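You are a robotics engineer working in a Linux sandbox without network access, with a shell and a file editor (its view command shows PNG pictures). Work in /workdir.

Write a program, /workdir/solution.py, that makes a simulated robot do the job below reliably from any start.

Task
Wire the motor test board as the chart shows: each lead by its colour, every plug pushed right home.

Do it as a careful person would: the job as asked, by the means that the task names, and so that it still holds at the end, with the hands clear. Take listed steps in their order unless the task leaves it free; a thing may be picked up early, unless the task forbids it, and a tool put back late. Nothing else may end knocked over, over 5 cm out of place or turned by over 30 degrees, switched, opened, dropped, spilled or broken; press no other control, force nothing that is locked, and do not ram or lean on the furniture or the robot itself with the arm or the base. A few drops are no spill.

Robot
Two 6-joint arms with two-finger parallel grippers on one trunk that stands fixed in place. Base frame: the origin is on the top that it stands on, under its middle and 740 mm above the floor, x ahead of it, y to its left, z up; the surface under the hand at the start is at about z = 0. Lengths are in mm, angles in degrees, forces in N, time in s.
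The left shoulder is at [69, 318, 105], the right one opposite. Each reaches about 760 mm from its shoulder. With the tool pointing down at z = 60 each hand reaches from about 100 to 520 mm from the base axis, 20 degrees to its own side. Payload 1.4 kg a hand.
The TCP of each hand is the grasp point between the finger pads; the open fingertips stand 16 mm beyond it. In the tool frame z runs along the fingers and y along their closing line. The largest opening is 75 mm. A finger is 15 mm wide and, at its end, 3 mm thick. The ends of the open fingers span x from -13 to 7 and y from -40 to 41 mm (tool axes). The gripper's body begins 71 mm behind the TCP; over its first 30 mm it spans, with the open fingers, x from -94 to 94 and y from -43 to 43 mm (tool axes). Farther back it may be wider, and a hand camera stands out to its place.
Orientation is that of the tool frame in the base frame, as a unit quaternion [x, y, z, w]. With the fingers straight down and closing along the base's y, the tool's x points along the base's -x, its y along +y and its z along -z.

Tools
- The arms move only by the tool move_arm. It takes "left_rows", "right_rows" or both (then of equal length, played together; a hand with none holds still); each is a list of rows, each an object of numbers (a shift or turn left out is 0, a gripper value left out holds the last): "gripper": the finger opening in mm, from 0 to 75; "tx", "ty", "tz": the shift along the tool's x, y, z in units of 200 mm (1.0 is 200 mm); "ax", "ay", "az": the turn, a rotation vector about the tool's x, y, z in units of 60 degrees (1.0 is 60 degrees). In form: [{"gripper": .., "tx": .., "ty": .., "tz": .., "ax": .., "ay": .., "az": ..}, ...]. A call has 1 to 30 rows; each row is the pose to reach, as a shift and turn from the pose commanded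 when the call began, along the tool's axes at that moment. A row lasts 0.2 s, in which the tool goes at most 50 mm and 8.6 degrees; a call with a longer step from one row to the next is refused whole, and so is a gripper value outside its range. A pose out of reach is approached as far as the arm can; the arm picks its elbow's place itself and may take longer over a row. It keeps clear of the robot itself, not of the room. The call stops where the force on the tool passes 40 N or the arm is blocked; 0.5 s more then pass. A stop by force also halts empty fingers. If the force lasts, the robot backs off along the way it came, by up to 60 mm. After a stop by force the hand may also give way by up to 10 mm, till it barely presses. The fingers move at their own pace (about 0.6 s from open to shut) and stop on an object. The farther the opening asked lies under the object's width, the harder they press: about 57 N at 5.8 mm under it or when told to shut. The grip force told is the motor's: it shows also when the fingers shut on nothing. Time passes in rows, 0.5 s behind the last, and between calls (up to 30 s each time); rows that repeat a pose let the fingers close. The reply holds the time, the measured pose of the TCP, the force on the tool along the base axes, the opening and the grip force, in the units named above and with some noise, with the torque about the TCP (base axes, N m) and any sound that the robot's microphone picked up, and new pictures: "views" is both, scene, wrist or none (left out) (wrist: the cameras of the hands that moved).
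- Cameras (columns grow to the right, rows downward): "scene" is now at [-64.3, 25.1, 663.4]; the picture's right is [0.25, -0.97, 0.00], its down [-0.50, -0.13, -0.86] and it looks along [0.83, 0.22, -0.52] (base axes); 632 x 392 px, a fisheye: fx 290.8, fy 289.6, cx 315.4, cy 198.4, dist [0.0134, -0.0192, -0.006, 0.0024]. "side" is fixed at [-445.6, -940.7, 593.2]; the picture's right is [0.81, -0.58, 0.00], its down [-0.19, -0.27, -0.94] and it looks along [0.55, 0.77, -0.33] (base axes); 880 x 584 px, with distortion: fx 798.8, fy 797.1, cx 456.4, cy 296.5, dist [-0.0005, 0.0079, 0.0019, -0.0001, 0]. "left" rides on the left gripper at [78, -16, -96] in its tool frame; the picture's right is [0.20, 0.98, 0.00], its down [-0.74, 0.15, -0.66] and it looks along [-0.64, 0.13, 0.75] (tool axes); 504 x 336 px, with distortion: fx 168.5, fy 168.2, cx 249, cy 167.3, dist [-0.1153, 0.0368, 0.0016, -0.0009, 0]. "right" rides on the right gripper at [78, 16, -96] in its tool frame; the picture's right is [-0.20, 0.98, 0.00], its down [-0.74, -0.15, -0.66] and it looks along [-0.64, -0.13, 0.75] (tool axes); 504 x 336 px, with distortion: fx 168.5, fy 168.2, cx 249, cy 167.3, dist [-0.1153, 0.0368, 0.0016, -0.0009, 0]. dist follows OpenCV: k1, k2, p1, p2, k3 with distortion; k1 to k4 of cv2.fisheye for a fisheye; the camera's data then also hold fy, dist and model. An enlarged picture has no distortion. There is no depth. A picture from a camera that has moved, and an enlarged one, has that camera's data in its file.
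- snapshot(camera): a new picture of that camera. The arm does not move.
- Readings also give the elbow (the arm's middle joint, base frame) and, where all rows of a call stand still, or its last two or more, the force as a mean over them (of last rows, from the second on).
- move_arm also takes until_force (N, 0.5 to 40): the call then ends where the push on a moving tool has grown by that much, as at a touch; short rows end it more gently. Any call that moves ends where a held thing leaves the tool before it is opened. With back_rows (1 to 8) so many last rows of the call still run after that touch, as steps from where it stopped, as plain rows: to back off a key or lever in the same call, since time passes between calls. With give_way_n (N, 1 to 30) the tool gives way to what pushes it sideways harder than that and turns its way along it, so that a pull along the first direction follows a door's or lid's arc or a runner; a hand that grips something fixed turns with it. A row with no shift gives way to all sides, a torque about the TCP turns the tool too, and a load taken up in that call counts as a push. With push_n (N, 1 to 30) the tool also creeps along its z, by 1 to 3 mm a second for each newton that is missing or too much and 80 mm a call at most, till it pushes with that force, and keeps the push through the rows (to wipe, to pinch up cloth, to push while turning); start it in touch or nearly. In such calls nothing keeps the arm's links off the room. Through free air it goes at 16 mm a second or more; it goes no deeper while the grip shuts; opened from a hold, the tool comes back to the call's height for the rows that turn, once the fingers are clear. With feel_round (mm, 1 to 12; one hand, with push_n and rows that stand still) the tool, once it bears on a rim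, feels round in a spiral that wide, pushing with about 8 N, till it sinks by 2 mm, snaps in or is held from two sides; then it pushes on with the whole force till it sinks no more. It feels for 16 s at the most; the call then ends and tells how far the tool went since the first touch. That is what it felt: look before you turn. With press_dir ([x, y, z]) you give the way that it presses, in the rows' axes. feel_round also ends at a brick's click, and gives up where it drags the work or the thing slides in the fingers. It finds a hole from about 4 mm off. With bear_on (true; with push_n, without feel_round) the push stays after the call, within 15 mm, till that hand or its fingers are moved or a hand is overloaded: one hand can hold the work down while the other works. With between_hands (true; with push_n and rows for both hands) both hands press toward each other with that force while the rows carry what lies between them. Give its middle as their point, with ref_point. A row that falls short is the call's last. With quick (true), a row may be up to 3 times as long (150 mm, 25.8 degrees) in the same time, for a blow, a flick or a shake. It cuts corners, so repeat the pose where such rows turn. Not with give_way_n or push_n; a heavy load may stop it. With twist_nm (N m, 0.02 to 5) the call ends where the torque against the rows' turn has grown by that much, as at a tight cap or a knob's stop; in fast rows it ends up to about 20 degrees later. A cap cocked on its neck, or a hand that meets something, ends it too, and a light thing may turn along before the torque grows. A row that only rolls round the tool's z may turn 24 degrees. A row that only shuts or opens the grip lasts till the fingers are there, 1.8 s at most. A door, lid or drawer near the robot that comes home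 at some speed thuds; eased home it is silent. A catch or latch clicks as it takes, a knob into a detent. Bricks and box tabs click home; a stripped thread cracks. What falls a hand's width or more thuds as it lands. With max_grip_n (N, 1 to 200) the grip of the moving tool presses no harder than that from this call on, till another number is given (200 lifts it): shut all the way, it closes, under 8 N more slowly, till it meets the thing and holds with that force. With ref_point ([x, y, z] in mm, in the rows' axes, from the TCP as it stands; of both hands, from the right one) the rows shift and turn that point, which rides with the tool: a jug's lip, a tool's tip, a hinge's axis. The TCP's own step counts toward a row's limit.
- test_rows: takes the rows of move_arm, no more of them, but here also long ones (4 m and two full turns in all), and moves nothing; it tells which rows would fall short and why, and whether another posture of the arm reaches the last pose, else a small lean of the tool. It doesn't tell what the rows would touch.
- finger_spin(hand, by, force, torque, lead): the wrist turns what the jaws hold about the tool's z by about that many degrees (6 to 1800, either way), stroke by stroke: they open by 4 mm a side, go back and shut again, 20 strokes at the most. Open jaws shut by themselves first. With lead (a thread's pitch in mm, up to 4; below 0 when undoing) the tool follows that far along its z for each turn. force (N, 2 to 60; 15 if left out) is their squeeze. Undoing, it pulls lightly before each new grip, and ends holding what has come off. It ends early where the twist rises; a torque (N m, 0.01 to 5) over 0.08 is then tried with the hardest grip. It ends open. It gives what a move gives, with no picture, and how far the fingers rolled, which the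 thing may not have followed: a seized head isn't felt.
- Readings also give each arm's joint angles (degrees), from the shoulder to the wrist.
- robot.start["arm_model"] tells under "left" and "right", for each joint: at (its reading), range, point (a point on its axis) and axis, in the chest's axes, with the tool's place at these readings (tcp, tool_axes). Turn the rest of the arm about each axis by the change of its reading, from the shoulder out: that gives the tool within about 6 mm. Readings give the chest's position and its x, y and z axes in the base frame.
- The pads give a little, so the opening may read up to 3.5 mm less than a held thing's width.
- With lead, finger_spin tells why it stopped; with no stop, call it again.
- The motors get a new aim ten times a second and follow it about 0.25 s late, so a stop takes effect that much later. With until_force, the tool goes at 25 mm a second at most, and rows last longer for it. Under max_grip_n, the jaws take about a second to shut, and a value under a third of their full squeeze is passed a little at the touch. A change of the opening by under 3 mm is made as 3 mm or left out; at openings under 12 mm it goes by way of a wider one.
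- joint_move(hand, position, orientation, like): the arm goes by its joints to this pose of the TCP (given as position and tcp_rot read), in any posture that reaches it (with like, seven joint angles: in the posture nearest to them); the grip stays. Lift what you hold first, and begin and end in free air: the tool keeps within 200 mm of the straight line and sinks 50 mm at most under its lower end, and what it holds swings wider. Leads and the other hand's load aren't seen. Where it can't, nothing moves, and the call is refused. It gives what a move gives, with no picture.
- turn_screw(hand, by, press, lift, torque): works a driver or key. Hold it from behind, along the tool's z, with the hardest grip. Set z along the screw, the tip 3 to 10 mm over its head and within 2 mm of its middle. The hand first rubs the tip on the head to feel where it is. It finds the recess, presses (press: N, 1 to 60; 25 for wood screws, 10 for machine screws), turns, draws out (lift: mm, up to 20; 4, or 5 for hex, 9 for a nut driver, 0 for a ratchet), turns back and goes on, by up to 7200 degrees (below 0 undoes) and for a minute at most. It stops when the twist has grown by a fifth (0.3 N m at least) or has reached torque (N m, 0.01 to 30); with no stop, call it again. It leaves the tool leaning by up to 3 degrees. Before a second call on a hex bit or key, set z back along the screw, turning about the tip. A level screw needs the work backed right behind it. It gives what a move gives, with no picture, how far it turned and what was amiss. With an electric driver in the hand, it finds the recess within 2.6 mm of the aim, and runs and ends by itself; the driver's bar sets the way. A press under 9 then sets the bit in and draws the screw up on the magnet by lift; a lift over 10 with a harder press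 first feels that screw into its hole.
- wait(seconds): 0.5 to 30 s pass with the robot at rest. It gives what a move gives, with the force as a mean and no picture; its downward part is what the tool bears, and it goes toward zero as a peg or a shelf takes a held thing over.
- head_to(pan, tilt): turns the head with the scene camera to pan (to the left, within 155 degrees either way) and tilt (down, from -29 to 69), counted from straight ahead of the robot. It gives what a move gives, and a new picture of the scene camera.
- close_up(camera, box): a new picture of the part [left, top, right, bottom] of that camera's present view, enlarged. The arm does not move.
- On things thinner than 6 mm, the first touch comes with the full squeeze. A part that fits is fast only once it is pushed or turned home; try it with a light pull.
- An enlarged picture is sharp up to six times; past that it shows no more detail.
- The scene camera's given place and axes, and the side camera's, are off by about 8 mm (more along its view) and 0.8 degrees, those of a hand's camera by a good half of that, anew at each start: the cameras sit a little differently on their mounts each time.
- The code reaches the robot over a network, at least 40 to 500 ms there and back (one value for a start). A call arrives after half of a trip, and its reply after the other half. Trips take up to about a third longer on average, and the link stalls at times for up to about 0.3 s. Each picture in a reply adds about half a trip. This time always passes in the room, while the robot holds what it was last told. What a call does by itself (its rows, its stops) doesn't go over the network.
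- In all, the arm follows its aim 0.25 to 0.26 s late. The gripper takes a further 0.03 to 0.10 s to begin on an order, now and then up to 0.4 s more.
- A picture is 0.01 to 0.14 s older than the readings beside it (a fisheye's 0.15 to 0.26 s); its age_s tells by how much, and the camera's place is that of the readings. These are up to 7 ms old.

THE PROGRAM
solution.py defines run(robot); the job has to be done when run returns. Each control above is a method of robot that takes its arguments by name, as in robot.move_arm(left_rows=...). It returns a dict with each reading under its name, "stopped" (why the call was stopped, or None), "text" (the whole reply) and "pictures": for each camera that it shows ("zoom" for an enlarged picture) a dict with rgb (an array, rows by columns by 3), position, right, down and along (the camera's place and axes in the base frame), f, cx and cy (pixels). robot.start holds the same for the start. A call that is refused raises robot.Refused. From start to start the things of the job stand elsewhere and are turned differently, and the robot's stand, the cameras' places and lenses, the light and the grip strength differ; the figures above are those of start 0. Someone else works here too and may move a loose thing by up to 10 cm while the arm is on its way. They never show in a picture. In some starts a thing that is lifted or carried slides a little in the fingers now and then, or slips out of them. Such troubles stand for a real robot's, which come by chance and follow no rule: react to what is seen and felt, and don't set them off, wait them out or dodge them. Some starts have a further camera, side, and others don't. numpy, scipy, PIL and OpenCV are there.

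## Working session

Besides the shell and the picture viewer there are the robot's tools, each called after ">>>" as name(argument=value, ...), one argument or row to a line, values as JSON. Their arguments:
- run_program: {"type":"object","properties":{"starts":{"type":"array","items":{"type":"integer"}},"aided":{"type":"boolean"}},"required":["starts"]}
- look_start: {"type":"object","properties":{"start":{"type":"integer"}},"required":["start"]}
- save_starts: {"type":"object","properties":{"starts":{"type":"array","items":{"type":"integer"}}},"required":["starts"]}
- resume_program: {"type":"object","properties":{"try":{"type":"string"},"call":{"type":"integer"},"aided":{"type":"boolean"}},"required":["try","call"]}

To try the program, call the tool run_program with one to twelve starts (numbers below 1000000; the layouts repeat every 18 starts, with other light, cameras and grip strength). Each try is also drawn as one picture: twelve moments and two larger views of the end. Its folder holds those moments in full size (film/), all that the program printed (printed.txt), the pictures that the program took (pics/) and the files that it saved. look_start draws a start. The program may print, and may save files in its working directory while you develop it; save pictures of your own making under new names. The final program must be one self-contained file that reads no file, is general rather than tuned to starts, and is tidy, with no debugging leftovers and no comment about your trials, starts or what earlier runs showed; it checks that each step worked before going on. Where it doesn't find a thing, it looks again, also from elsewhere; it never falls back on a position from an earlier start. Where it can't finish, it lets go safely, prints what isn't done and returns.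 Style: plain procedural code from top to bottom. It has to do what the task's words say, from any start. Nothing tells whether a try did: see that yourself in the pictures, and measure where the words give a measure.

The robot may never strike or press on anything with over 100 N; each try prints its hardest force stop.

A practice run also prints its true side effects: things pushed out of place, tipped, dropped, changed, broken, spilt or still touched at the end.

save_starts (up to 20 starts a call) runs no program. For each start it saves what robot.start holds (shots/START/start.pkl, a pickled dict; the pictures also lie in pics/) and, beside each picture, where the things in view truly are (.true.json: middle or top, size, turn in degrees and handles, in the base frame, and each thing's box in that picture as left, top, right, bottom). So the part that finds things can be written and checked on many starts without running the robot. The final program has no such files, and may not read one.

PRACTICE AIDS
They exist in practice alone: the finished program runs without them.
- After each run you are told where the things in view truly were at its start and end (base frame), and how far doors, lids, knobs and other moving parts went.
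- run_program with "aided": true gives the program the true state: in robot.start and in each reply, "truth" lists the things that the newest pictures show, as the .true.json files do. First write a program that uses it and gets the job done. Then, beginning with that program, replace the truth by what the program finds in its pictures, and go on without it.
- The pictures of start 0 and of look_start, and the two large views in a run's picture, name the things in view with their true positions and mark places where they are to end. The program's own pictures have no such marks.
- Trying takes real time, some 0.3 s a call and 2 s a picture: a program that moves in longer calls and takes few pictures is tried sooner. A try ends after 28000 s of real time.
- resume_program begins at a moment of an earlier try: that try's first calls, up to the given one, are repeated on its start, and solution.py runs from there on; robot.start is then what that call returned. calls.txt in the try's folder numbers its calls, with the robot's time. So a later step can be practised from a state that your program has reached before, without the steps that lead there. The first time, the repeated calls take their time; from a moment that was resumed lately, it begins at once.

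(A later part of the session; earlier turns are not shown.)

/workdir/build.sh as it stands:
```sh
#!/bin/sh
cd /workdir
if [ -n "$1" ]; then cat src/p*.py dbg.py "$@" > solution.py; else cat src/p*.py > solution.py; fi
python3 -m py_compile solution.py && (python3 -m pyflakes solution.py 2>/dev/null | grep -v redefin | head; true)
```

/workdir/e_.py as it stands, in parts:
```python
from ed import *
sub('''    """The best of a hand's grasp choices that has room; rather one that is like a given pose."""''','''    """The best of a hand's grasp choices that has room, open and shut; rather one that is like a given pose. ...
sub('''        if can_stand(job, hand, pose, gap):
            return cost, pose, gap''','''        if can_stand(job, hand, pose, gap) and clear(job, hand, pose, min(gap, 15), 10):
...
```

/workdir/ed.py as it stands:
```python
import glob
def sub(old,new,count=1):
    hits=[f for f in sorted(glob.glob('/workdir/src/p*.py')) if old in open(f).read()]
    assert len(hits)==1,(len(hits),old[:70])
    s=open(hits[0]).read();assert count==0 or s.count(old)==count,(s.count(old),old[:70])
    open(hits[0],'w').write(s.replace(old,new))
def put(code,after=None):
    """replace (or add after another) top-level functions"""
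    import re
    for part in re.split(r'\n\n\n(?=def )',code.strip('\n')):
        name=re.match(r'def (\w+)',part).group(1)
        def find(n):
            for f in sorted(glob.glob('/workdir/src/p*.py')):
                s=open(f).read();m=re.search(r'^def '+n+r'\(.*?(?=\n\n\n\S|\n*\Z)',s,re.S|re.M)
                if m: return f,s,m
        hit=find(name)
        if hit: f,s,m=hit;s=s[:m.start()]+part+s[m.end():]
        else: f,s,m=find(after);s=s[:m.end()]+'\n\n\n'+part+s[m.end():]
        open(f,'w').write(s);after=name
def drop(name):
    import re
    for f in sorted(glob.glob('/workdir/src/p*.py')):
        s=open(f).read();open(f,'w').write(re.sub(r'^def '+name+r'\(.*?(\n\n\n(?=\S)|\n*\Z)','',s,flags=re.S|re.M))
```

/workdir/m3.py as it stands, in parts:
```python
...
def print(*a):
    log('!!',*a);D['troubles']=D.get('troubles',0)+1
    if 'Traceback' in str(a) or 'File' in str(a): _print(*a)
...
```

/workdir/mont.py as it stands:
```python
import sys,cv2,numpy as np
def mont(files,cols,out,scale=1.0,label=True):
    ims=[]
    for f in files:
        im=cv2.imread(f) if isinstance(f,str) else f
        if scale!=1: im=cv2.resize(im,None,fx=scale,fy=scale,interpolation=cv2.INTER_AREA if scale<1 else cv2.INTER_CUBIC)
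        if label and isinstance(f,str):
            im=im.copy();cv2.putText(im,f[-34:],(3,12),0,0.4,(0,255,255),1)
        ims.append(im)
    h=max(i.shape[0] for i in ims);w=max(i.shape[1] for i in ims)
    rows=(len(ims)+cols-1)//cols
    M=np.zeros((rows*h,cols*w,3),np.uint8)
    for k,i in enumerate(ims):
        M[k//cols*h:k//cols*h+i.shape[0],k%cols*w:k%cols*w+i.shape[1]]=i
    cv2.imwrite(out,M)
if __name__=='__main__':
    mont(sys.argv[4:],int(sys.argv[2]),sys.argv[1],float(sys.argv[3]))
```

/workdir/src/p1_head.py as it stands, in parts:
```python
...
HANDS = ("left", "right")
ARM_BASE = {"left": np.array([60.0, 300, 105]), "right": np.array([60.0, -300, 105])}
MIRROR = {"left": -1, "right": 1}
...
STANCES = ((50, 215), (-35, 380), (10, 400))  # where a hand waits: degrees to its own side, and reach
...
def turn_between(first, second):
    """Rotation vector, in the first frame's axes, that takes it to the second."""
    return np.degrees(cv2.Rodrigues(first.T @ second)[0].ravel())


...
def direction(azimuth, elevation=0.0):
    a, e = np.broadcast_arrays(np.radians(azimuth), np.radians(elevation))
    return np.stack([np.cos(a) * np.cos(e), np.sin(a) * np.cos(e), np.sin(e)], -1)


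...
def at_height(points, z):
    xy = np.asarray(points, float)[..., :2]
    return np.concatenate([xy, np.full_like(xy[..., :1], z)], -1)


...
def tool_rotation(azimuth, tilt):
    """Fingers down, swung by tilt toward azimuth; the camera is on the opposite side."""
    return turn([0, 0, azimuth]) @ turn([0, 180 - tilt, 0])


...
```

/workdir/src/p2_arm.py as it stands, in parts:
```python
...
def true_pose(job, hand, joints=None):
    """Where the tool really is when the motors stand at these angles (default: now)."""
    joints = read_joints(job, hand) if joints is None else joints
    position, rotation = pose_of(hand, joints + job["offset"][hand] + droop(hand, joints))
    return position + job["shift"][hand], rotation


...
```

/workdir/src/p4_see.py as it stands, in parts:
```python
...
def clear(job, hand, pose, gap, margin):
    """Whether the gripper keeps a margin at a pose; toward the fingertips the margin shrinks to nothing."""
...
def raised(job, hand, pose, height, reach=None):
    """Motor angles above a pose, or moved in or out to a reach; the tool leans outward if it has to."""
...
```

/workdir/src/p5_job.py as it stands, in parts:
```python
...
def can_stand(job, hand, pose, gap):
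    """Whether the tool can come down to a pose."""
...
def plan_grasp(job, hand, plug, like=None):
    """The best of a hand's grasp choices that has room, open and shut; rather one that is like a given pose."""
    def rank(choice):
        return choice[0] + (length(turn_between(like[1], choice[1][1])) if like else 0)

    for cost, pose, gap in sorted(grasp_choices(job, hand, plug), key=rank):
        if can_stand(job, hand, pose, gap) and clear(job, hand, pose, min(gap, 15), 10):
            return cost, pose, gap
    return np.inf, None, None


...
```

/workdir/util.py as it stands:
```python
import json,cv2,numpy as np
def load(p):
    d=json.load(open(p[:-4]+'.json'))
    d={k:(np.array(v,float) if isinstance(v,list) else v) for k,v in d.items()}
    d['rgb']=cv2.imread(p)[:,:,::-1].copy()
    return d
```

```bash
cd /workdir && python3 - <<'E'
from ed import *
sub(" that has room, open and shut; rather", " that has room; rather")
sub("if can_stand(job, hand, pose, gap) and clear(job, hand, pose, min(gap, 15), 10):", "if can_stand(job, hand, pose, gap):")
E
cat src/p1_head.py | sed -n 1,100p; sed -n 148,300p src/p4_see.py
```

```text
"""Wire the motor test board as its chart shows.

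The robot finds the board, reads the chart and calibrates its arms and cameras
on the sockets. Then, plug by plug, it picks the plug off the table, swings it
upright between the fingers against the side of a block, aims the pin with the
hand's camera and pushes until the plug snaps home.

Lengths are in mm and angles in degrees. A pose is (position, rotation matrix).
A plug is (middle, unit vector toward its pin). All state lives in the dict `job`.
"""
import contextlib
import itertools

import cv2
import numpy as np
from scipy import ndimage
from scipy.optimize import least_squares
from scipy.spatial.transform import Rotation

# The board, in its own frame: origin under POWER, x toward the motors.
SOCKETS = {
    "A": (116, 114), "B": (116, 38), "C": (116, -38), "D": (116, -114),
    "1": (42, 78), "2": (42, 28), "3": (42, -28), "4": (42, -78), "POWER": (0, 0),
    "BATTERY": (-72, 90), "FUSE IN": (-72, -40), "FUSE OUT": (-72, -108),
}
PATTERN = np.array(list(SOCKETS.values()), float)
TOP = 30.0
# Boxes are (x from, x to, y from, y to, height).
PLATE = (-123, 177, -180, 180, 12)
BLOCKS = [(-25, 59, -104, 104, TOP), (-104, -56, 60, 140, TOP), (-104, -56, -138, -14, TOP)]
MOTORS = [box for y in (114, 38, -38, -114)
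          for box in ((90, 166, y - 28, y + 28, TOP), (135, 165, y - 22, y + 20, 50))]
DRIVER_GREEN = np.array([0.83, 1.0, 0.79])
TABLE_WARMTH = 0.26  # log(red / blue) of the table's wood
# The chart draws the board to scale; these are its sheet's corners in that drawing.
SHEET = np.array([[213, 210], [213, -210], [-126, -210], [-126, 210]], float)

# A plug's outline: distance from its middle toward the pin, and radius there.
PLUG_ALONG = np.array([-22.5, -13.5, -13.4, -11.0, 13.5, 13.6, 22.5])
PLUG_RADIUS = np.array([2.5, 3.5, 4.5, 5.9, 5.9, 2.75, 2.75])
PIN_END, SHOULDER, HEEL, BODY_RADIUS, PIN_RADIUS = 22.5, 13.5, -11.0, 5.9, 2.75
HOME_DEPTH = 7.7  # the least that a pin which is right home seems to sink, going by the arm's readings
SWING_ARM = PIN_END - PIN_RADIUS - HEEL
HANG_OUT, HANG_DOWN = 55.0, 215.0  # where a lead's other end hangs from the hand that holds one plug
CARRY_HEIGHT, STRAIGHT_HEIGHT, ABOVE_LEADS = 330.0, 255.0, 190.0
SLACK_LEAD = 195.0  # up to this distance between its plugs, a lead does not pull
HUES = {"red": 2, "yellow": 47, "green": 135, "blue": 222}
# How far a plug's hue may be off, and the saturations from which it begins to count and counts fully.
TINTS = {"red": (16, 0.4, 0.57), "yellow": (17, 0.56, 0.67), "green": (35, 0.3, 0.47), "blue": (25, 0.38, 0.55)}

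# The arms.
HANDS = ("left", "right")
ARM_BASE = {"left": np.array([60.0, 300, 105]), "right": np.array([60.0, -300, 105])}
MIRROR = {"left": -1, "right": 1}
SHOULDER_OUT, UPPER_ARM, FOREARM, WRIST, ELBOW_BEND = 20.0, 264.0, 252.25, 74.0, 13.76
WRIST_TO_TCP = np.array([44.0, 0, 166.3])
JOINT_MIN = np.array([-148.0, -88, 37, -88, 2, -118])
JOINT_MAX = np.array([173.0, 118, 175, 88, 178, 118])
COMMAND_RANGE = (JOINT_MIN - [0, 0, 5, 0, 0, 0], JOINT_MAX)
JOINT_STEP = np.array([5.0, 5, 6, 7, 7, 7])
STIFFNESS = np.radians([80, 80, 80, 12, 12, 12])  # N m per degree
FRICTION = np.array([0.25, 0.65, 0.7, 0.6, 0.5, 0.35])  # degrees that a joint trails its command
MOST_LOAD = np.array([2.0, 1.5, 2, 10, 6, 6])  # degrees that a joint may be left behind while the tool is led on
SAG = np.array([0, 0.07, 0.07, 0.5, 1.0, 0])  # degrees per N m that the readings miss
LINK_MASS = np.array([1.47, 0.98, 0.47, 0.4, 0.7])
NEAREST = 205.0  # a raised hand keeps this far from its arm's base
STANCES = ((50, 215), (-35, 380), (10, 400))  # where a hand waits: degrees to its own side, and reach
UP = np.array([0.0, 0, 1])
PAD = np.array([0.0, 0, 10])  # where the fingers press on a plug's heel, in the tool's frame
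LIGHT_GRIP = 1.5  # N; lets a plug swing between the pads
HELD_ANGLE = 20.0  # held at this angle to the fingers, a plug points about straight away from the wrist
MOST_MISHAPS = 32


class Trouble(Exception):
    """A step did not work; the text says how."""


# ---------------------------------------------------------------- geometry

def unit(v):
    v = np.asarray(v, float)
    return v / np.maximum(np.linalg.norm(v, axis=-1, keepdims=True), 1e-9)


def length(v):
    return np.linalg.norm(v, axis=-1)


def turn(vector):
    """Rotation matrix of a rotation vector in degrees."""
    return cv2.Rodrigues(np.radians(np.asarray(vector, float)))[0]


def turn_between(first, second):
    """Rotation vector, in the first frame's axes, that takes it to the second."""
    return np.degrees(cv2.Rodrigues(first.T @ second)[0].ravel())


def heading(v):
    job["walls"] = [table_edge(view, 90, job["board"][1] + 400), table_edge(view, 0, job["board"][0] + 300)]


# ---------------------------------------------------------------- travelling

def raised(job, hand, pose, height, reach=None):
    """Motor angles above a pose, or moved in or out to a reach; the tool leans outward if it has to."""
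    outward, z = unit(at_height(pose[0] - ARM_BASE[hand], 0)), max(height, pose[0][2])
    reach, lean = max(reach or reach_of(hand, pose[0]), min(NEAREST, 90 + 0.7 * z)), 0
    for _ in range(60):
        place = at_height(ARM_BASE[hand] + reach * outward, z)
        joints = motor_angles(job, hand, (place, turn(lean * np.cross(outward, UP)) @ pose[1]))
        if joints[3] > JOINT_MAX[3] - 1:
            lean += 3
        elif joints[2] < JOINT_MIN[2]:
            reach -= 10
        else:
            break
    return np.clip(joints, JOINT_MIN, JOINT_MAX)


def travel_height(job, start, end):
    """A short way is taken directly; a long one above the board, or above the arches of the leads on it."""
    way = np.linspace(start, end, 20)
    nearest = min((length((way - socket_place(job["board"], name))[:, :2]).min() for name in job["seated"]),
                  default=np.inf)
    if length((end - start)[:2]) < (110 if nearest > 40 and room_around(job, way).min() > 35 else 70):
        return 0
    return ABOVE_LEADS if nearest < 150 else 130


def on_tether(job, route):
    """A route drawn in so far that the held lead stays slack, if its other end is plugged in."""
    if job["tether"] is None:
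        return route
    ways = np.array([position for position, _ in route]) - job["tether"]
    reach = np.maximum(np.linspace(*length(ways[[0, -1]]), len(ways)), SLACK_LEAD)
    ways *= np.minimum(reach / length(ways), 1)[:, None]
    return [(job["tether"] + way, rotation) for way, (_, rotation) in zip(ways, route)]


def travel(job, hand, pose, height=None, hanging=0, **options):
    """Go to a pose through free air: up, round whatever is in the way of the hand or its load, and down."""
    start, gap, routes = true_pose(job, hand), opening(job, hand), []
    height = height or max(travel_height(job, start[0], pose[0]), start[0][2], pose[0][2])
    unavoidable = 2.0 * sum(not clear(job, hand, end, gap, 25) for end in (start, pose))
    for first, last in ((None, None), (None, 380), (380, None), (240, 240), (300, 300), (380, 380)):
        stops = [raised(job, hand, end, height, reach)
                 for end, reach in ((start, None), (start, first), (pose, last), (pose, None))]
        across = [true_pose(job, hand, stops[0])]
        for here, there in zip(stops, stops[1:]):
            count = int(np.ceil(np.abs((there - here) / JOINT_STEP).max()))
            across += [true_pose(job, hand, joints) for joints in np.linspace(here, there, count + 1)[1:]]
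        route = on_tether(job, line(start, across[0], 40) + across[1:] + line(across[-1], pose, 40))
        faults = sum(1 + 5 * (not clear(job, hand, each, gap, 3)) for each in route
                     if not clear(job, hand, each, gap, 25))
        if hanging:
            faults += 0.1 * (room_around(job, np.array([each[0] for each in across]) - hanging * UP) < 70).sum()
        routes.append((faults + 0.05 * len(route), route))
        if faults <= unavoidable:
            break
    move(job, hand, min(routes, key=lambda route: route[0])[1], step=49, **options)


def park(job, hand, stance=STANCES[0]):
    azimuth, radius = -MIRROR[hand] * stance[0], stance[1]
    pose = (at_height(ARM_BASE[hand] + radius * direction(azimuth), 160), tool_rotation(azimuth, 10))
    if length(true_pose(job, hand)[0] - pose[0]) > 40:
        travel(job, hand, pose)


# ---------------------------------------------------------------- finding plugs

def tint(view, colour, near):
    """Three images: how like a plug's body each pixel is, a level that drops by 1 at its outline, how like a pin."""
    rgb = cv2.GaussianBlur(view["rgb"], (0, 0), 0.6)
    hue, saturation, value = hue_saturation_value(rgb)
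    cell = max(1.0, 2 * view["lens"][0, 0] / length(near - view["place"]))
    coarse = cv2.resize(np.uint8(np.minimum(rgb, 255)), None, fx=1 / cell, fy=1 / cell, interpolation=cv2.INTER_AREA)
    wide = cv2.morphologyEx(coarse.max(2), cv2.MORPH_OPEN, cv2.getStructuringElement(cv2.MORPH_ELLIPSE, (11, 11)))
    lighter = value / (cv2.resize(np.maximum(cv2.medianBlur(coarse.max(2), 25), wide), value.shape[::-1]) + 1.0)
    glint = ramp(lighter, 1.15, 1.8) * ramp(saturation, 0.28, 0.16)
    if colour in HUES:
        width, pale, full = TINTS[colour]
        level = body = (ramp(np.abs(wrap(hue - HUES[colour])), width, width - 7)
                        * ramp(saturation, pale, full) * ramp(value, 12, 30))
    elif colour == "white":
        level = body = ramp(lighter, 1.1, 1.5) * ramp(saturation, 0.24, 0.14)
    else:
        # Black is neutral, whereas the table is brownish and the board bluish, in the shade too.
        warmth = cv2.GaussianBlur(np.log((rgb[..., 0] + 3) / (rgb[..., 2] + 3)), (0, 0), 0.6)
        warmth -= np.median(np.r_[TABLE_WARMTH, warmth[np.abs(warmth - TABLE_WARMTH) < 0.13]]) - TABLE_WARMTH
        neutral = ramp(np.abs(warmth - 0.04), 0.18, 0.09) * ramp(saturation, 0.3, 0.2)
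        body = neutral * ramp(lighter, 1.3, 0.9)
        level = neutral - 1.5 * np.log(value + 8)
        glint = np.maximum(glint, neutral * ramp(lighter, 0.7, 1.1))
    glint = cv2.dilate(np.float32(glint), np.ones((int(cell) | 1,) * 2, np.uint8))
    return np.float32(np.dstack([body, level, cv2.GaussianBlur(glint, (0, 0), cell / 3)]))


def outline_score(view, image, middles, ways, edge):
    """How well a tint fills the outlines of plugs, probed edge mm to either side, and glints at their pins."""
    rays = unit(middles - view["place"])
    sides = unit(np.cross(ways, rays))
    forward = np.cross(rays, sides)
    bulge = forward * np.abs((ways * rays).sum(-1, keepdims=True))
    # A probe is (along the plug, to its side, round its end, straight on).
    inner = [(-7, 0, 0, 0), (0, 0, 0, 0), (7, 0, 0, 0), (-24, 0, 0, 0)]
    outer = [(0, -11, 0, 0), (0, 11, 0, 0), (PIN_END, 0, 0, 6), (PIN_END, 0, 0, 3)]
    for side in (-1, 1):
        for along in (-21.5, -19, -9, -5, -1, 3, 7, 11):
            radius = np.interp(along, PLUG_ALONG, PLUG_RADIUS)
            inner.append((along, side * max(radius - edge, 0), 0, 0))
            outer.append((along, side * (radius + edge), 0, 0))
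        for along, out, end in ((SHOULDER, 3.6, 1), (SHOULDER, 4.6, 1), (-12.5, 4.8, -1)):
            rim = end * np.sqrt(BODY_RADIUS ** 2 - out ** 2)
            inner.append((along, side * (out - edge / 2), rim, -end * edge))
            outer.append((along, side * (out + edge / 2), rim, end * edge))
    pin = [(19, 0, 0, 0), (21, 0, 0, 0), (20, -8, 0, 0), (20, 8, 0, 0), (PIN_END, 0, 0, 6)]
    points = middles[:, None] + np.array(inner + outer + pin) @ np.stack([ways, sides, bulge, forward], 1)
    body, level, glint = np.moveaxis(sample(image, to_pixel(view, points)), -1, 0)
    shown = in_picture(view, points[:, :len(inner)])
    steps = np.clip(level[:, :len(inner)] - level[:, len(inner):-len(pin)], -1, shown)
    filled = steps.mean(1) * ramp(body[:, :len(inner)].mean(1), 0, 0.5) * ramp(length(bulge), 1, 0.85)
    return filled * (0.6 + 0.5 * (glint[:, -5:-3].mean(1) - glint[:, -3:].mean(1)))


def in_sight(job, view, points):
    """Whether no arm, seated plug or chart stands between a camera and each point."""
    things = [(socket_place(job["board"], name) + z * UP, 9 * (name in job["seated"]))
              for name in SOCKETS for z in (5, 15, 25, 35)]
    for hand in HANDS:
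        pose = true_pose(job, hand)
        if length(pose[0] - view["place"]) < 160:
            continue
        joints = np.vstack([at_height(ARM_BASE[hand], 0), chain(hand, read_joints(job, hand))[1][1:5], pose[0]])
        for ends, radii in zip(zip(joints, joints[1:]), ((70, 55), (46, 50), (50, 35), (35, 35), (55, 25))):
            things += zip(np.linspace(*ends, 10), np.linspace(*radii, 10))
    middles, radii = map(np.array, zip(*things))
    rays, offsets = unit(points - view["place"]), middles - view["place"]
    passed = (length(np.cross(rays[:, None], offsets)) > radii) | (rays @ offsets.T < 0)
    frame, (front, _, right, left, _) = job["chart"]
    eye, spots = to_board(frame, view["place"]), to_board(frame, points)
    crossing = eye[1] + (spots[:, 1] - eye[1]) * (front - eye[0]) / np.maximum(spots[:, 0] - eye[0], 1)
    return passed.all(1) & ~((spots[:, 0] > front + 15) & (crossing > right + 15) & (crossing < left - 15))


def best_of(score, start, spread, rounds=9, count=200):
    """Parameters near start with the highest score, by narrowing random search."""
    random = np.random.default_rng(0)
    best, spread = np.array(start, float), np.array(spread, float)
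    for _ in range(rounds):
        trials = best + spread * random.normal(size=(count, len(best))) * (random.random((count, len(best))) < 0.6)
```

```bash
cd /workdir && sed -n 455,499p src/p4_see.py; sed -n 385,594p src/p5_job.py; sed -n 85,115p src/p2_arm.py
```

```text
    job["empty looks"] = {name: above_socket(job, view, image, name) for name in SOCKETS}


def above_socket(job, view, image, name):
    return sample(image, to_pixel(view, socket_place(job["board"], name) + np.arange(0, 24, 1.5)[:, None] * UP))


def track_board(job):
    """Follow the board if it has been shifted; returns the head's view and image of it."""
    view, image = look_at_board(job)
    board = job["board"]
    for every, spread, rounds, count in ((13, [60, 60, 10], 11, 200), (1, [1.5, 1.5, 0.5], 6, 50)):
        points, colours = (each[::every] for each in job["looks"])

        def likeness(boards):
            seen = sample(image, to_pixel(view, np.array([from_board(each, points) for each in boards])))
            return 1 - ramp(length(seen - colours), 0, 0.25).mean(1)

        board, _ = best_of(likeness, board, spread, rounds, count)
    before, after = likeness([job["board"], board])
    if after > max(before + 0.01, 0.3) and length((board - job["board"]) * [1, 1, 2]) > 1.5:
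        job["board"] = board
    return view, image


def note_loss(job, name):
    """Count a socket that seems empty as empty, provided that a pop has been heard since it was filled."""
    if name in job["in doubt"]:
        colour = job["seated"].pop(name)
        job["last seen"][colour] = [socket_place(job["board"], name)]
        print(f"{colour} lead: the plug has come out of socket {name}")


def inspect(job):
    """With the hands out of the way, see where the board is and whether its plugs are still in."""
    for hand in HANDS:
        park(job, hand)
    view, image = track_board(job)
    for name, colour in list(job["seated"].items()):
        contrast = length(above_socket(job, view, image, name) - job["empty looks"][name]).mean()
        if contrast < (0.125 if colour == "white" else 0.35):
            note_loss(job, name)
    job["snapped"] = len(job["seated"])


    for force in (7, 11, 14, 17, 20, 24):
        drive(job, hand, [pushing(hand, joints, pin_end(held), force * UP)], step=10)
        if job["snapped"] < before or sunk(job, hand, held) < -8:
            slide(job, hand, (position + 40 * UP, rotation), 15)
            return True
    return False


def push(job, hand, held, home, most):
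    """Push down on a held plug that is home at these motor angles, with as much of a force as the robot allows."""
    with contextlib.suppress(Trouble):
        for aim in (pushing(hand, home, pin_end(held), -force * UP) for force in range(most, 0, -2)):
            if would_obey(job, hand, aim):
                drive(job, hand, [aim], step=10 if most > 5 else 15)
                return


def push_home(job, hand, held, azimuth, place):
    """Push down ever harder on a pin that rests at a place, and again once it snaps in; returns whether it is home."""
    before = min(job["snapped"], len(job["seated"]))
    home = motor_angles(job, hand, upright_pose(held, azimuth, place - 9 * UP))
    for force in (8, 17, 22, 26, 29):
        push(job, hand, held, home, force)
        if job["snapped"] > before or sunk(job, hand, held) < 3:
            break
    if job["snapped"] > before:
        if force > 20:  # easing off frees a pin that has gone in askew
            push(job, hand, held, home, 3)
        push(job, hand, held, home, min(max(force, 22), 26))
    push(job, hand, held, home, 3)
    relax(job, hand)
    # Under the hardest pushes a plug slides in the fingers, so that it seems deeper than it is.
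    if job["snapped"] > before and sunk(job, hand, held) < job["home depth"] + 0.8 * (force > 22):
        job["home depth"] -= 0.3
        if draw_out(job, hand, held):
            raise Trouble("the plug snapped in but did not go right home")
    return job["snapped"] > before


def plug_in(job, hand, held, colour, views, name, azimuth):
    """Set the pin on a socket, and around it if it does not drop in there, and push the plug home."""
    around, drift = level_grid((-4, -4), (4.1, 4.1), 0.5, 0).reshape(-1, 3), np.zeros(3)
    for side, earlier in ((1, views), (-1, []), (1, [])):
        plug, socket = touch_and_look(job, hand, held, colour, earlier, socket_place(job["board"], name), azimuth,
                                      side * (np.sign(azimuth) or 1))
        chances = np.exp(-length(around) ** 2 / 5)
        leans = itertools.cycle(np.sign(HELD_ANGLE + 2 - held_angle(plug)) * np.array([9, -18, 9]))
        for _ in range(5):
            aim = socket + around[((length(around[:, None] - around) < 1.6) @ chances).argmax()]
            slide(job, hand, upright_pose(plug, azimuth, aim - drift + 7 * UP), 12)
            come_down(job, hand, pin_end(plug), aim - drift, 0.7, 8)
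            landed = at_height(tool_point(true_pose(job, hand), pin_end(plug)), TOP)
            if sunk(job, hand, plug) > 0.5 and push_home(job, hand, plug, azimuth, landed):
                return
            off = length(socket + around - landed)
            if sunk(job, hand, plug) > 1.5:  # the pin has found the socket but stands askew in it
                way = turn([0, next(leans), 0]) @ plug[1]
                plug, chances = (pin_end(plug) - PIN_END * way, way), np.exp(-off ** 2 / 3)
            else:
                chances *= ramp(off, 0.5, 2) + 0.1
                drift = np.clip(drift + 0.5 * at_height(landed - aim, 0), -3, 3)
        if sunk(job, hand, plug) > 1.5:
            draw_out(job, hand, plug)
    job["failed pushes"].append((hand, name))
    raise Trouble(f"the plug does not go into socket {name}")


def grip_seated(job, hand, name, choice=0):
    """Close a hand on the plug in a socket, coming by one of its ways in; returns the plug in the tool's frame."""
    azimuths = list(ways_in(job, hand, held_at(PAD, 25), name))
    if not azimuths:
        raise Trouble(f"socket {name} is out of reach")
    azimuth, held = azimuths[choice % len(azimuths)], held_at(PAD - [2, 0, 5], 25)
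    position, rotation = pose = upright_pose(held, azimuth, socket_place(job["board"], name) - 8.5 * UP)
    # The fingers come down shut, so that no other lead's arch gets between them.
    travel(job, hand, (position + 14 * UP - 30 * direction(azimuth), rotation), ABOVE_LEADS, grip=0)
    set_grip(job, hand, 30)
    slide(job, hand, (position + 8 * UP, rotation), 10)
    come_down(job, hand, PAD, tool_point(pose, PAD), 1.3, 0)
    if length(tool_point(true_pose(job, hand), PAD) - tool_point(pose, PAD)) < 8:
        set_grip(job, hand, 0)
    if opening(job, hand) < 5:
        note_loss(job, name)
    if not holds_plug(job, hand):
        let_go(job, hand)
        raise Trouble(f"the fingers did not close on the plug in socket {name}")
    return held


def pull_out(job, hand, name):
    """Take a plug out of its socket again; returns the plug in the tool's frame."""
    job["held"] = grip_seated(job, hand, name)
    if not draw_out(job, hand, job["held"]):
        let_go(job, hand)
        raise Trouble(f"the plug does not come out of socket {name}")
    del job["seated"][name]
    job["failed pushes"].clear()
    return job["held"]


def press_again(job, hand, name, choice):
    """Take hold of the plug in a socket and push it down firmly."""
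    held = grip_seated(job, hand, name, choice)
    home = read_joints(job, hand)
    for force in (14, 26, 3):
        push(job, hand, held, home, force)
    let_go(job, hand)


# ---------------------------------------------------------------- laying plugs down

def flat_room(job, plug, step=1):
    """How much empty ground, level within a step, lies all round a plug, up to 50 mm."""
    radii = np.arange(5, 55, 5)
    points = plug[0] + radii[:, None, None] * at_height(circle(16), 0)
    level = np.abs(ground(job, points) + BODY_RADIUS - plug[0][2]) < step
    return 5 * np.cumprod((level & (room_around(job, points + 30 * UP) > 14)).all(1)).sum()


def lying_at(job, place, azimuth):
    return at_height(place, ground(job, place) + BODY_RADIUS), direction(azimuth)


def handiness(job, hand, plug):
    """A quick guess at the cost of a hand's grasp on a plug that comes to lie about like this."""
    for tilt in (-25, -15, -5, 5):
        poses = [backed_off(grasp_pose(job, plug, tilt, 0, twist), 45) for twist in (-12, 12)]
        if all(slack(job, hand, pose) > 4 for pose in poses) and clear(job, hand, grasp_pose(job, plug, tilt), 22, 25):
            return tilt + 25
    return 200


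def resting_places(job, colour):
    """The ways for a lead's loose plug to lie, each with a cost for how much that strains the cable."""
    tethers = [socket_place(job["board"], name) for name in filled_sockets(job, colour)]
    if not tethers:
        beside = [(x, y, 0) for x in range(-100, 101, 50) for y in (-232, 232, -270, 270, -320, 320)]
        return [(lying_at(job, place, azimuth), 0)
                for place in from_board(job["board"], beside + [(-190, 0, 0)]) for azimuth in range(0, 360, 30)]
    shapes = [(distance, 0) for distance in range(135, 196, 15)] + [(145, bend) for bend in (45, -45, 85, -85)]
    spots = [(lying_at(job, tethers[0] + distance * direction(azimuth), azimuth + bend),
              abs(bend) + 0.3 * abs(distance - 165)) for distance, bend in shapes for azimuth in range(0, 360, 8)]
    return [(spot, strain) for spot, strain in spots
            if spot[0][0] > 130 and spot[0][2] < TOP and flat_room(job, spot) >= 20]


def hanging_pose(job, hand, place, height):
    """A pose of the tool at that height from which the lead's other plug hangs over a place."""
    outward = at_height(place - ARM_BASE[hand], 0)
    reach = max(length(outward) - HANG_OUT, NEAREST)
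    rotation = tool_rotation(heading(outward), 30 + 28 * ramp(reach, 390, 540))
    position = at_height(ARM_BASE[hand], 0) + reach * unit(outward)
    return true_pose(job, hand, raised(job, hand, (position, rotation), height))


def trail(job, hand, colour, socket, next_hands):
    """The direction from a socket in which a lead's loose plug is easy to take, wherever it comes to rest."""
    def cost(azimuth):
        spots = [lying_at(job, socket + distance * direction(azimuth), azimuth) for distance in (120, 150, 180, 215)]
        outward = (spots[-1][0] - ARM_BASE[hand])[:2]
        landing = ARM_BASE[hand][:2] + max(length(outward), NEAREST + HANG_OUT) * unit(outward)
        cramped = (length(outward) < NEAREST + 15) + 2 * (landing[0] < 0 or length(landing) < 115)
        awkward = min(sum(handiness(job, each, spot) for spot in spots[:3]) for each in next_hands or HANDS)
        roomy = sum((spot[0][2] < TOP) * np.sqrt(flat_room(job, spot, 13)) for spot in spots)
        tangled = sum(among_leads(job, colour, spot[0]) for spot in spots)
        near_heap = sum(heap_height(job, spot[0] + at_height(70 * circle(16), 0)).any() for spot in spots)
        tried = sum(length(spots[1][0] - place) < 50 for place in job["trails"].get(colour, []))
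        doubled_back = max(-direction(azimuth) @ unit(at_height(socket - ARM_BASE[hand], 0)), 0)
        return 300 * cramped + awkward - 20 * roomy + 150 * tangled + 35 * near_heap + 250 * tried + 200 * doubled_back

    return direction(min(range(0, 360, 6), key=cost))


def lay_other_plug(job, hand, colour, sockets):
    """Lift the whole lead, set its hanging plug down and trail it toward the first socket."""
    socket = socket_place(job["board"], sockets[0])
    way = trail(job, hand, colour, socket, takers(job, sockets[1]))
    job["trails"].setdefault(colour, []).append(socket + 150 * way)
    job["last seen"][colour] = [socket + 150 * way]
    travel(job, hand, hanging_pose(job, hand, socket + 225 * way, CARRY_HEIGHT), CARRY_HEIGHT, HANG_DOWN)
    if not holds_plug(job, hand):
        raise Trouble("the plug has slipped out of the fingers")
    move(job, hand, [hanging_pose(job, hand, socket + distance * way, HANG_DOWN - down)
                     for distance, down in ((225, -50), (225, 0), (195, 35), (155, 75), (110, 110))], step=22)


def put_down(job, hand, held, colour, taker):
    """Lay the held plug down where the taker can get a good grasp on it, and not as it has lain before."""
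    def cost(spot, strain):
        tried = sum(other == colour and length(spot[0] - middle) < 40 and spot[1] @ way > 0.8
                    for other, (middle, way) in job["put down"])
        return (handiness(job, taker, spot) - 2 * flat_room(job, spot) + 150 * among_leads(job, colour, spot[0])
                + 0.05 * length(spot[0] - here) + 45 * tried + strain)

    forward, here = np.sign(held[1][0]), true_pose(job, hand)[0]
    tilt = np.clip(held_angle(held) - 90 * forward, -25, 35)
    for spot, _ in sorted(resting_places(job, colour), key=lambda place: cost(*place)):
        for lean in (0, 12, -12, 24):
            position, rotation = grasp_pose(job, spot, tilt + lean, 0, 90 - 90 * forward)
            lowest = tool_point((position, rotation), pin_end(held))[2]
            pose = (position + max(3, spot[0][2] - lowest) * UP, rotation)
            if can_stand(job, hand, pose, 26):
                travel(job, hand, pose)
                let_go(job, hand)
                job["last seen"][colour] = [spot[0]]
                job["put down"].append((colour, spot))
                return
    raise Trouble("there is nowhere to put the plug down")


    return min((motors - JOINT_MIN).min(), (JOINT_MAX - motors).min(), joints[2] - JOINT_MIN[2])


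# ---------------------------------------------------------------- moving

def call(job, control, **arguments):
    """Use a control of the robot, and keep count of the plugs that are heard to snap in and to pop out."""
    try:
        reply = getattr(job["robot"], control)(**arguments)
    except job["robot"].Refused as refusal:
        raise Trouble(f"{control} was refused: {refusal}") from None
    if "left_position" in reply:
        job["reply"] = reply
    for line in reply["text"].splitlines():
        if line.startswith("heard"):
            job["snapped"] += line.count("snap") - line.count("pop")
            job["in doubt"].update(job["seated"] if "pop" in line else ())
    return reply


def anchor(job, hand):
    """Command the arm by its joints to stay where it is; afterwards the command is known exactly."""
    joints = job["command"][hand] = read_joints(job, hand)
    position, rotation = pose_of(hand, joints)
    with contextlib.suppress(Trouble):
        call(job, "joint_move", hand=hand, position=position.tolist(),
             orientation=Rotation.from_matrix(rotation).as_quat().tolist(), like=np.insert(joints, 2, 0).tolist())


def settle(job, hand):
    """Let the arm come to rest in free air and see that it stands where it was told to."""
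```

```bash
cd /workdir && python3 - <<'E'
from ed import *
sub("STANCES = ((50, 215), (-35, 380), (10, 400))  # where a hand waits: degrees to its own side, and reach",
    "STANCES = ((50, 215, 160), (-35, 380, 200), (10, 400, 160))  # where a hand waits: degrees to its side, reach, height")
sub("""    azimuth, radius = -MIRROR[hand] * stance[0], stance[1]
    pose = (at_height(ARM_BASE[hand] + radius * direction(azimuth), 160), tool_rotation(azimuth, 10))
""", """    azimuth, reach, height = stance * np.array([-MIRROR[hand], 1, 1])
    below = (ARM_BASE[hand] + reach * direction(azimuth), tool_rotation(azimuth, 10))
    pose = true_pose(job, hand, raised(job, hand, below, height))
""")
E
grep -n "STANCES\|stance" src/*.py; ./build.sh; awk 'length>120' src/*.py; cat mock.py | head -70; OMP_NUM_THREADS=1 python3 mock.py 053_start41 | tail -5
```

```text
src/p1_head.py:38:# A plug's outline: distance from its middle toward the pin, and radius there.
src/p1_head.py:46:SLACK_LEAD = 195.0  # up to this distance between its plugs, a lead does not pull
src/p1_head.py:67:STANCES = ((50, 215, 160), (-35, 380, 200), (10, 400, 160))  # where a hand waits: degrees to its side, reach, height
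src/p2_arm.py:184:    """Step toward a pose against a resistance, keeping up the load that each joint bears already."""
src/p4_see.py:60:    """The clearest long step from dark table to light wall in about that direction: (normal, distance)."""
src/p4_see.py:62:    distances, best = np.arange(nearest, nearest + 700, 4.0), (-np.inf, None, None)
src/p4_see.py:64:        points = distances[:, None, None] * normal + np.arange(-1000, 1000, 10)[:, None] * np.cross(UP, normal)
src/p4_see.py:68:            best = (votes.max(), normal, distances[votes.argmax()])
src/p4_see.py:78:    job["heaps"] = np.maximum(job["heaps"], np.minimum(7 * ndimage.distance_transform_edt(heap), 130))
src/p4_see.py:106:    gaps += [distance - points @ normal for normal, distance in job["walls"]]
src/p4_see.py:212:def park(job, hand, stance=STANCES[0]):
src/p4_see.py:213:    azimuth, reach, height = stance * np.array([-MIRROR[hand], 1, 1])
src/p5_job.py:19:def backed_off(pose, distance):
src/p5_job.py:20:    return pose[0] + distance * unit(UP - pose[1][:, 2]), pose[1]
src/p5_job.py:524:    shapes = [(distance, 0) for distance in range(135, 196, 15)] + [(145, bend) for bend in (45, -45, 85, -85)]
src/p5_job.py:525:    spots = [(lying_at(job, tethers[0] + distance * direction(azimuth), azimuth + bend),
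src/p5_job.py:526:              abs(bend) + 0.3 * abs(distance - 165)) for distance, bend in shapes for azimuth in range(0, 360, 8)]
src/p5_job.py:543:        spots = [lying_at(job, socket + distance * direction(azimuth), azimuth) for distance in (120, 150, 180, 215)]
src/p5_job.py:567:    move(job, hand, [hanging_pose(job, hand, socket + distance * way, HANG_DOWN - down)
src/p5_job.py:568:                     for distance, down in ((225, -50), (225, 0), (195, 35), (155, 75), (110, 110))], step=22)
src/p9_run.py:46:    looks = [(place, 150, stance) for place in job["last seen"].get(colour, []) for stance in STANCES]
src/p9_run.py:47:    looks += [(place, 330, stance) for stance in STANCES[:3 - len(tethers)] for place in wide]
src/p9_run.py:49:    for place, size, stance in looks:
src/p9_run.py:54:        park(job, hand, stance)
src/p9_run.py:58:        elif size <= 150 and stance != STANCES[-1] and all(length(plug[0] - place) > 50 for plug, _ in found):
# kinematic smoke test: python3 mock.py [run prefix]
import sys,io,os
exec(open('off.py').read())
class Mock:
    class Refused(Exception): pass
    def __init__(s,job): s.job=job;s.r=dict(job['reply']);s.start=s.r;s.n=0;s.bad=0
    def rep(s,**k): s.n+=1;return dict(s.r,stopped=None,**{'text':''}|k)
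    def put(s,h,p,R):
        s.r[h+'_position']=p;s.r[h+'_tcp_rot']=Rotation.from_matrix(R).as_quat()
    def move_arm(s,left_rows=None,right_rows=None,**k):
        h='left' if left_rows else 'right';rows=left_rows or right_rows;s.r['clock']+=.2*len(rows)+.7
        s.put(h,*pose_of(h,s.job['command'][h]))
        if 'gripper' in rows[0]: s.r[h+'_opening']=max(10.5,rows[0]['gripper'])
        return s.rep(text='heard: pop' if sys._getframe(3).f_code.co_name=='draw_out' else 'heard: snap' if sys._getframe(3).f_code.co_name=='push' and sys._getframe(4).f_code.co_name=='push_home' else '')
    def joint_move(s,hand,position,orientation,like): s.put(hand,position,Rotation.from_quat(orientation).as_matrix());return s.rep()
    def wait(s,**k): return s.rep()
    test_rows=wait
    def head_to(s,**k): return s.rep(pictures=s.job['whole'])
    def close_up(s,camera,box): return s.rep(pictures={'zoom':s.job['whole'][camera]})
def touch_and_look(job,h,held,c,v,s,az,side): travel(job,h,upright_pose(held,az,s+12*UP));return held,s
_find,_fit,_put,_lay,_pick=find_plugs,fit_held,put_down,lay_other_plug,pick
def find_plugs(job,view,c,near,rad):
    _find(job,view,c,near,min(rad,60));return [(p,1) for p in W[c] if length(p[0]-near)<rad+100]
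_tri=triangulate_plugs
def triangulate_plugs(job,views,c,near,rad):
    _tri(job,views,c,near,rad);return [(p,1) for p in W[c] if length(p[0]-near)<rad+100]
def fit_held(v,c,held,*a): return held,.5
def put_down(job,h,held,c,t):
    _put(job,h,held,c,t);p=job['last seen'][c][0];W[c]=[(p,unit(at_height(true_pose(job,h)[1]@held[1],0)))];out.append(f'put{to_board(job["board"],p)[:2].astype(int)}')
def lay_other_plug(job,h,c,s):
    _lay(job,h,c,s);p=job['last seen'][c][0];W[c]=[(p,unit(at_height(p-socket_place(job['board'],s[0]),0)))];out.append(f'lay{to_board(job["board"],p)[:2].astype(int)}')
def pick(job,h,c,p):
    held=_pick(job,h,c,p);out.append(f'{h[0]}{held_angle(held):.0f}');return held
_sw=swing
def swing(job,h,held,w,b): _sw(job,h,held,w,b);out.append(f'w{to_board(job["board"],w[0])[:2].round().astype(int)}')
_np,_tb=next_plug,track_board;once=set()
def track_board(job): b=job['board'];v=_tb(job);job['board']=b;return v
def inspect(job): [park(job,h) for h in HANDS]
def next_plug(job,c):
    s=len(sys.argv)>2 and bool(filled_sockets(job,c)) and (d,c) not in once
    if s: once.add((d,c));out.append('PULL');job['tries']=5
    _np(job,c)
_fw=find_wall
def find_wall(job,h,held,near):
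    w=_fw(job,h,held,near)
    if os.environ.get('W'):
        wall=(from_board(job['board'],[59,78,21]),direction(job['board'][2]))
        print(h,hinge(held),round(held_angle(held)),to_board(job['board'],near),w and to_board(job['board'],w[0]),[int(can_stand(job,h,swing_pose(held,wall,p),24)) for p in (0,.5,1)],flush=True)
    return w
for d in sorted(glob.glob('runs/'+sys.argv[1]+'*')):
    job,_=pickle.load(open(min(glob.glob(d+'/job*.pkl'),key=lambda f:int(f.split('job')[1][:-4])),'rb'))
    job['robot']=Mock(job);job['robot'].start=dict(job['reply'],pictures=job['whole'])
    for k,v in new_job(job['robot']).items(): job.setdefault(k,v)
    import json
    if isinstance(job['chart'],list): job['chart']=(job['board'],job['chart'][0])
    remember_board(job)
    T=sum((json.load(open(f))['things'] for f in glob.glob(f"shots/{int(d.split('start')[1])%18}/pics/*scene.true.json")),[]);W={}
    for c in COLOURS:
        l=[np.array(t['centre']) for t in T if t['name']==c+' lead'][0];P=[np.array(t['centre']) for t in T if t['name']==c+' plug'] or [l+[0,82,3]]
        W[c]=[(p,unit(at_height(np.mean(P,0)-l,0))) for p in P]
    t0=time.time();out=[];job['last seen']['red']=[socket_place(job['board'],'B')];search_by_hand(job,'red');job['last seen'].clear()
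    for c in lead_order(job): out.append('| '+c);wire(job,c)
    press_all(job)
    print(d[5:],job['board'],len(job['seated']),len(job['pressed']),round(job['reply']['clock']),f'cpu {time.time()-t0:.0f}',*out[:90])
053_start41 [280.6 238.    4.4] 12 12 1460 cpu 49 | yellow l112 put[ 99 320] l80 lay[ 37 165] w[ 39 104] l78 w[ 39 104] | green r80 put[ -99 -320] l80 lay[  18 -152] w[  39 -104] l79 w[  39 -104] | blue l91 lay[ 96 262] w[-11 104] l80 w[ 39 104] | white r80 put[ -99 -320] l80 lay[ -25 -164] w[  39 -104] l78 w[  39 -104] | black l98 put[ 99 320] l80 lay[-156 -231] w[ -90 -138] l66 w[-56 -52] | red l91 lay[ 36 193] w[-70 140] l83 w[-70  60]
```

```bash
cd /workdir && cat > t40.py <<'E'
exec(open('off.py').read())
d='runs/053_start41'
job,_=pickle.load(open(min(glob.glob(d+'/job*.pkl'),key=lambda f:int(f.split('job')[1][:-4])),'rb'))
for hand in HANDS:
  for stance in STANCES:
    azimuth, reach, height = stance * np.array([-MIRROR[hand], 1, 1])
    below = (ARM_BASE[hand] + reach * direction(azimuth), tool_rotation(azimuth, 10))
    j=raised(job, hand, below, height)
    pose = true_pose(job, hand, j)
    print(hand,stance,pose[0].round(),turn_between(below[1],pose[1]).round(1),j.round(), clear(job,hand,pose,26,25))
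E
OMP_NUM_THREADS=1 python3 t40.py; rm -rf src_066; cp -r src src_066
```

```text
left (50, 215, 160) [198. 465. 160.] [ 0. -0. -0.] [-49. -11. 106.  78.  91.   2.] True
left (-35, 380, 200) [371.  82. 200.] [ 0. -6.  0.] [34. 24. 58. 85. 90.  0.] True
left (10, 400, 160) [454. 369. 160.] [ 0. -3.  0.] [-10.  30.  58.  82.  90.   1.] True
right (50, 215, 160) [ 198. -465.  160.] [-0. -0. -0.] [-51. -12. 106.  78.  90.  -1.] True
right (-35, 380, 200) [371. -82. 200.] [-0. -6. -0.] [36. 23. 58. 84. 91.  1.] True
right (10, 400, 160) [ 454. -369.  160.] [-0. -0.  0.] [-10.  31.  55.  85.  91.   0.] True
```

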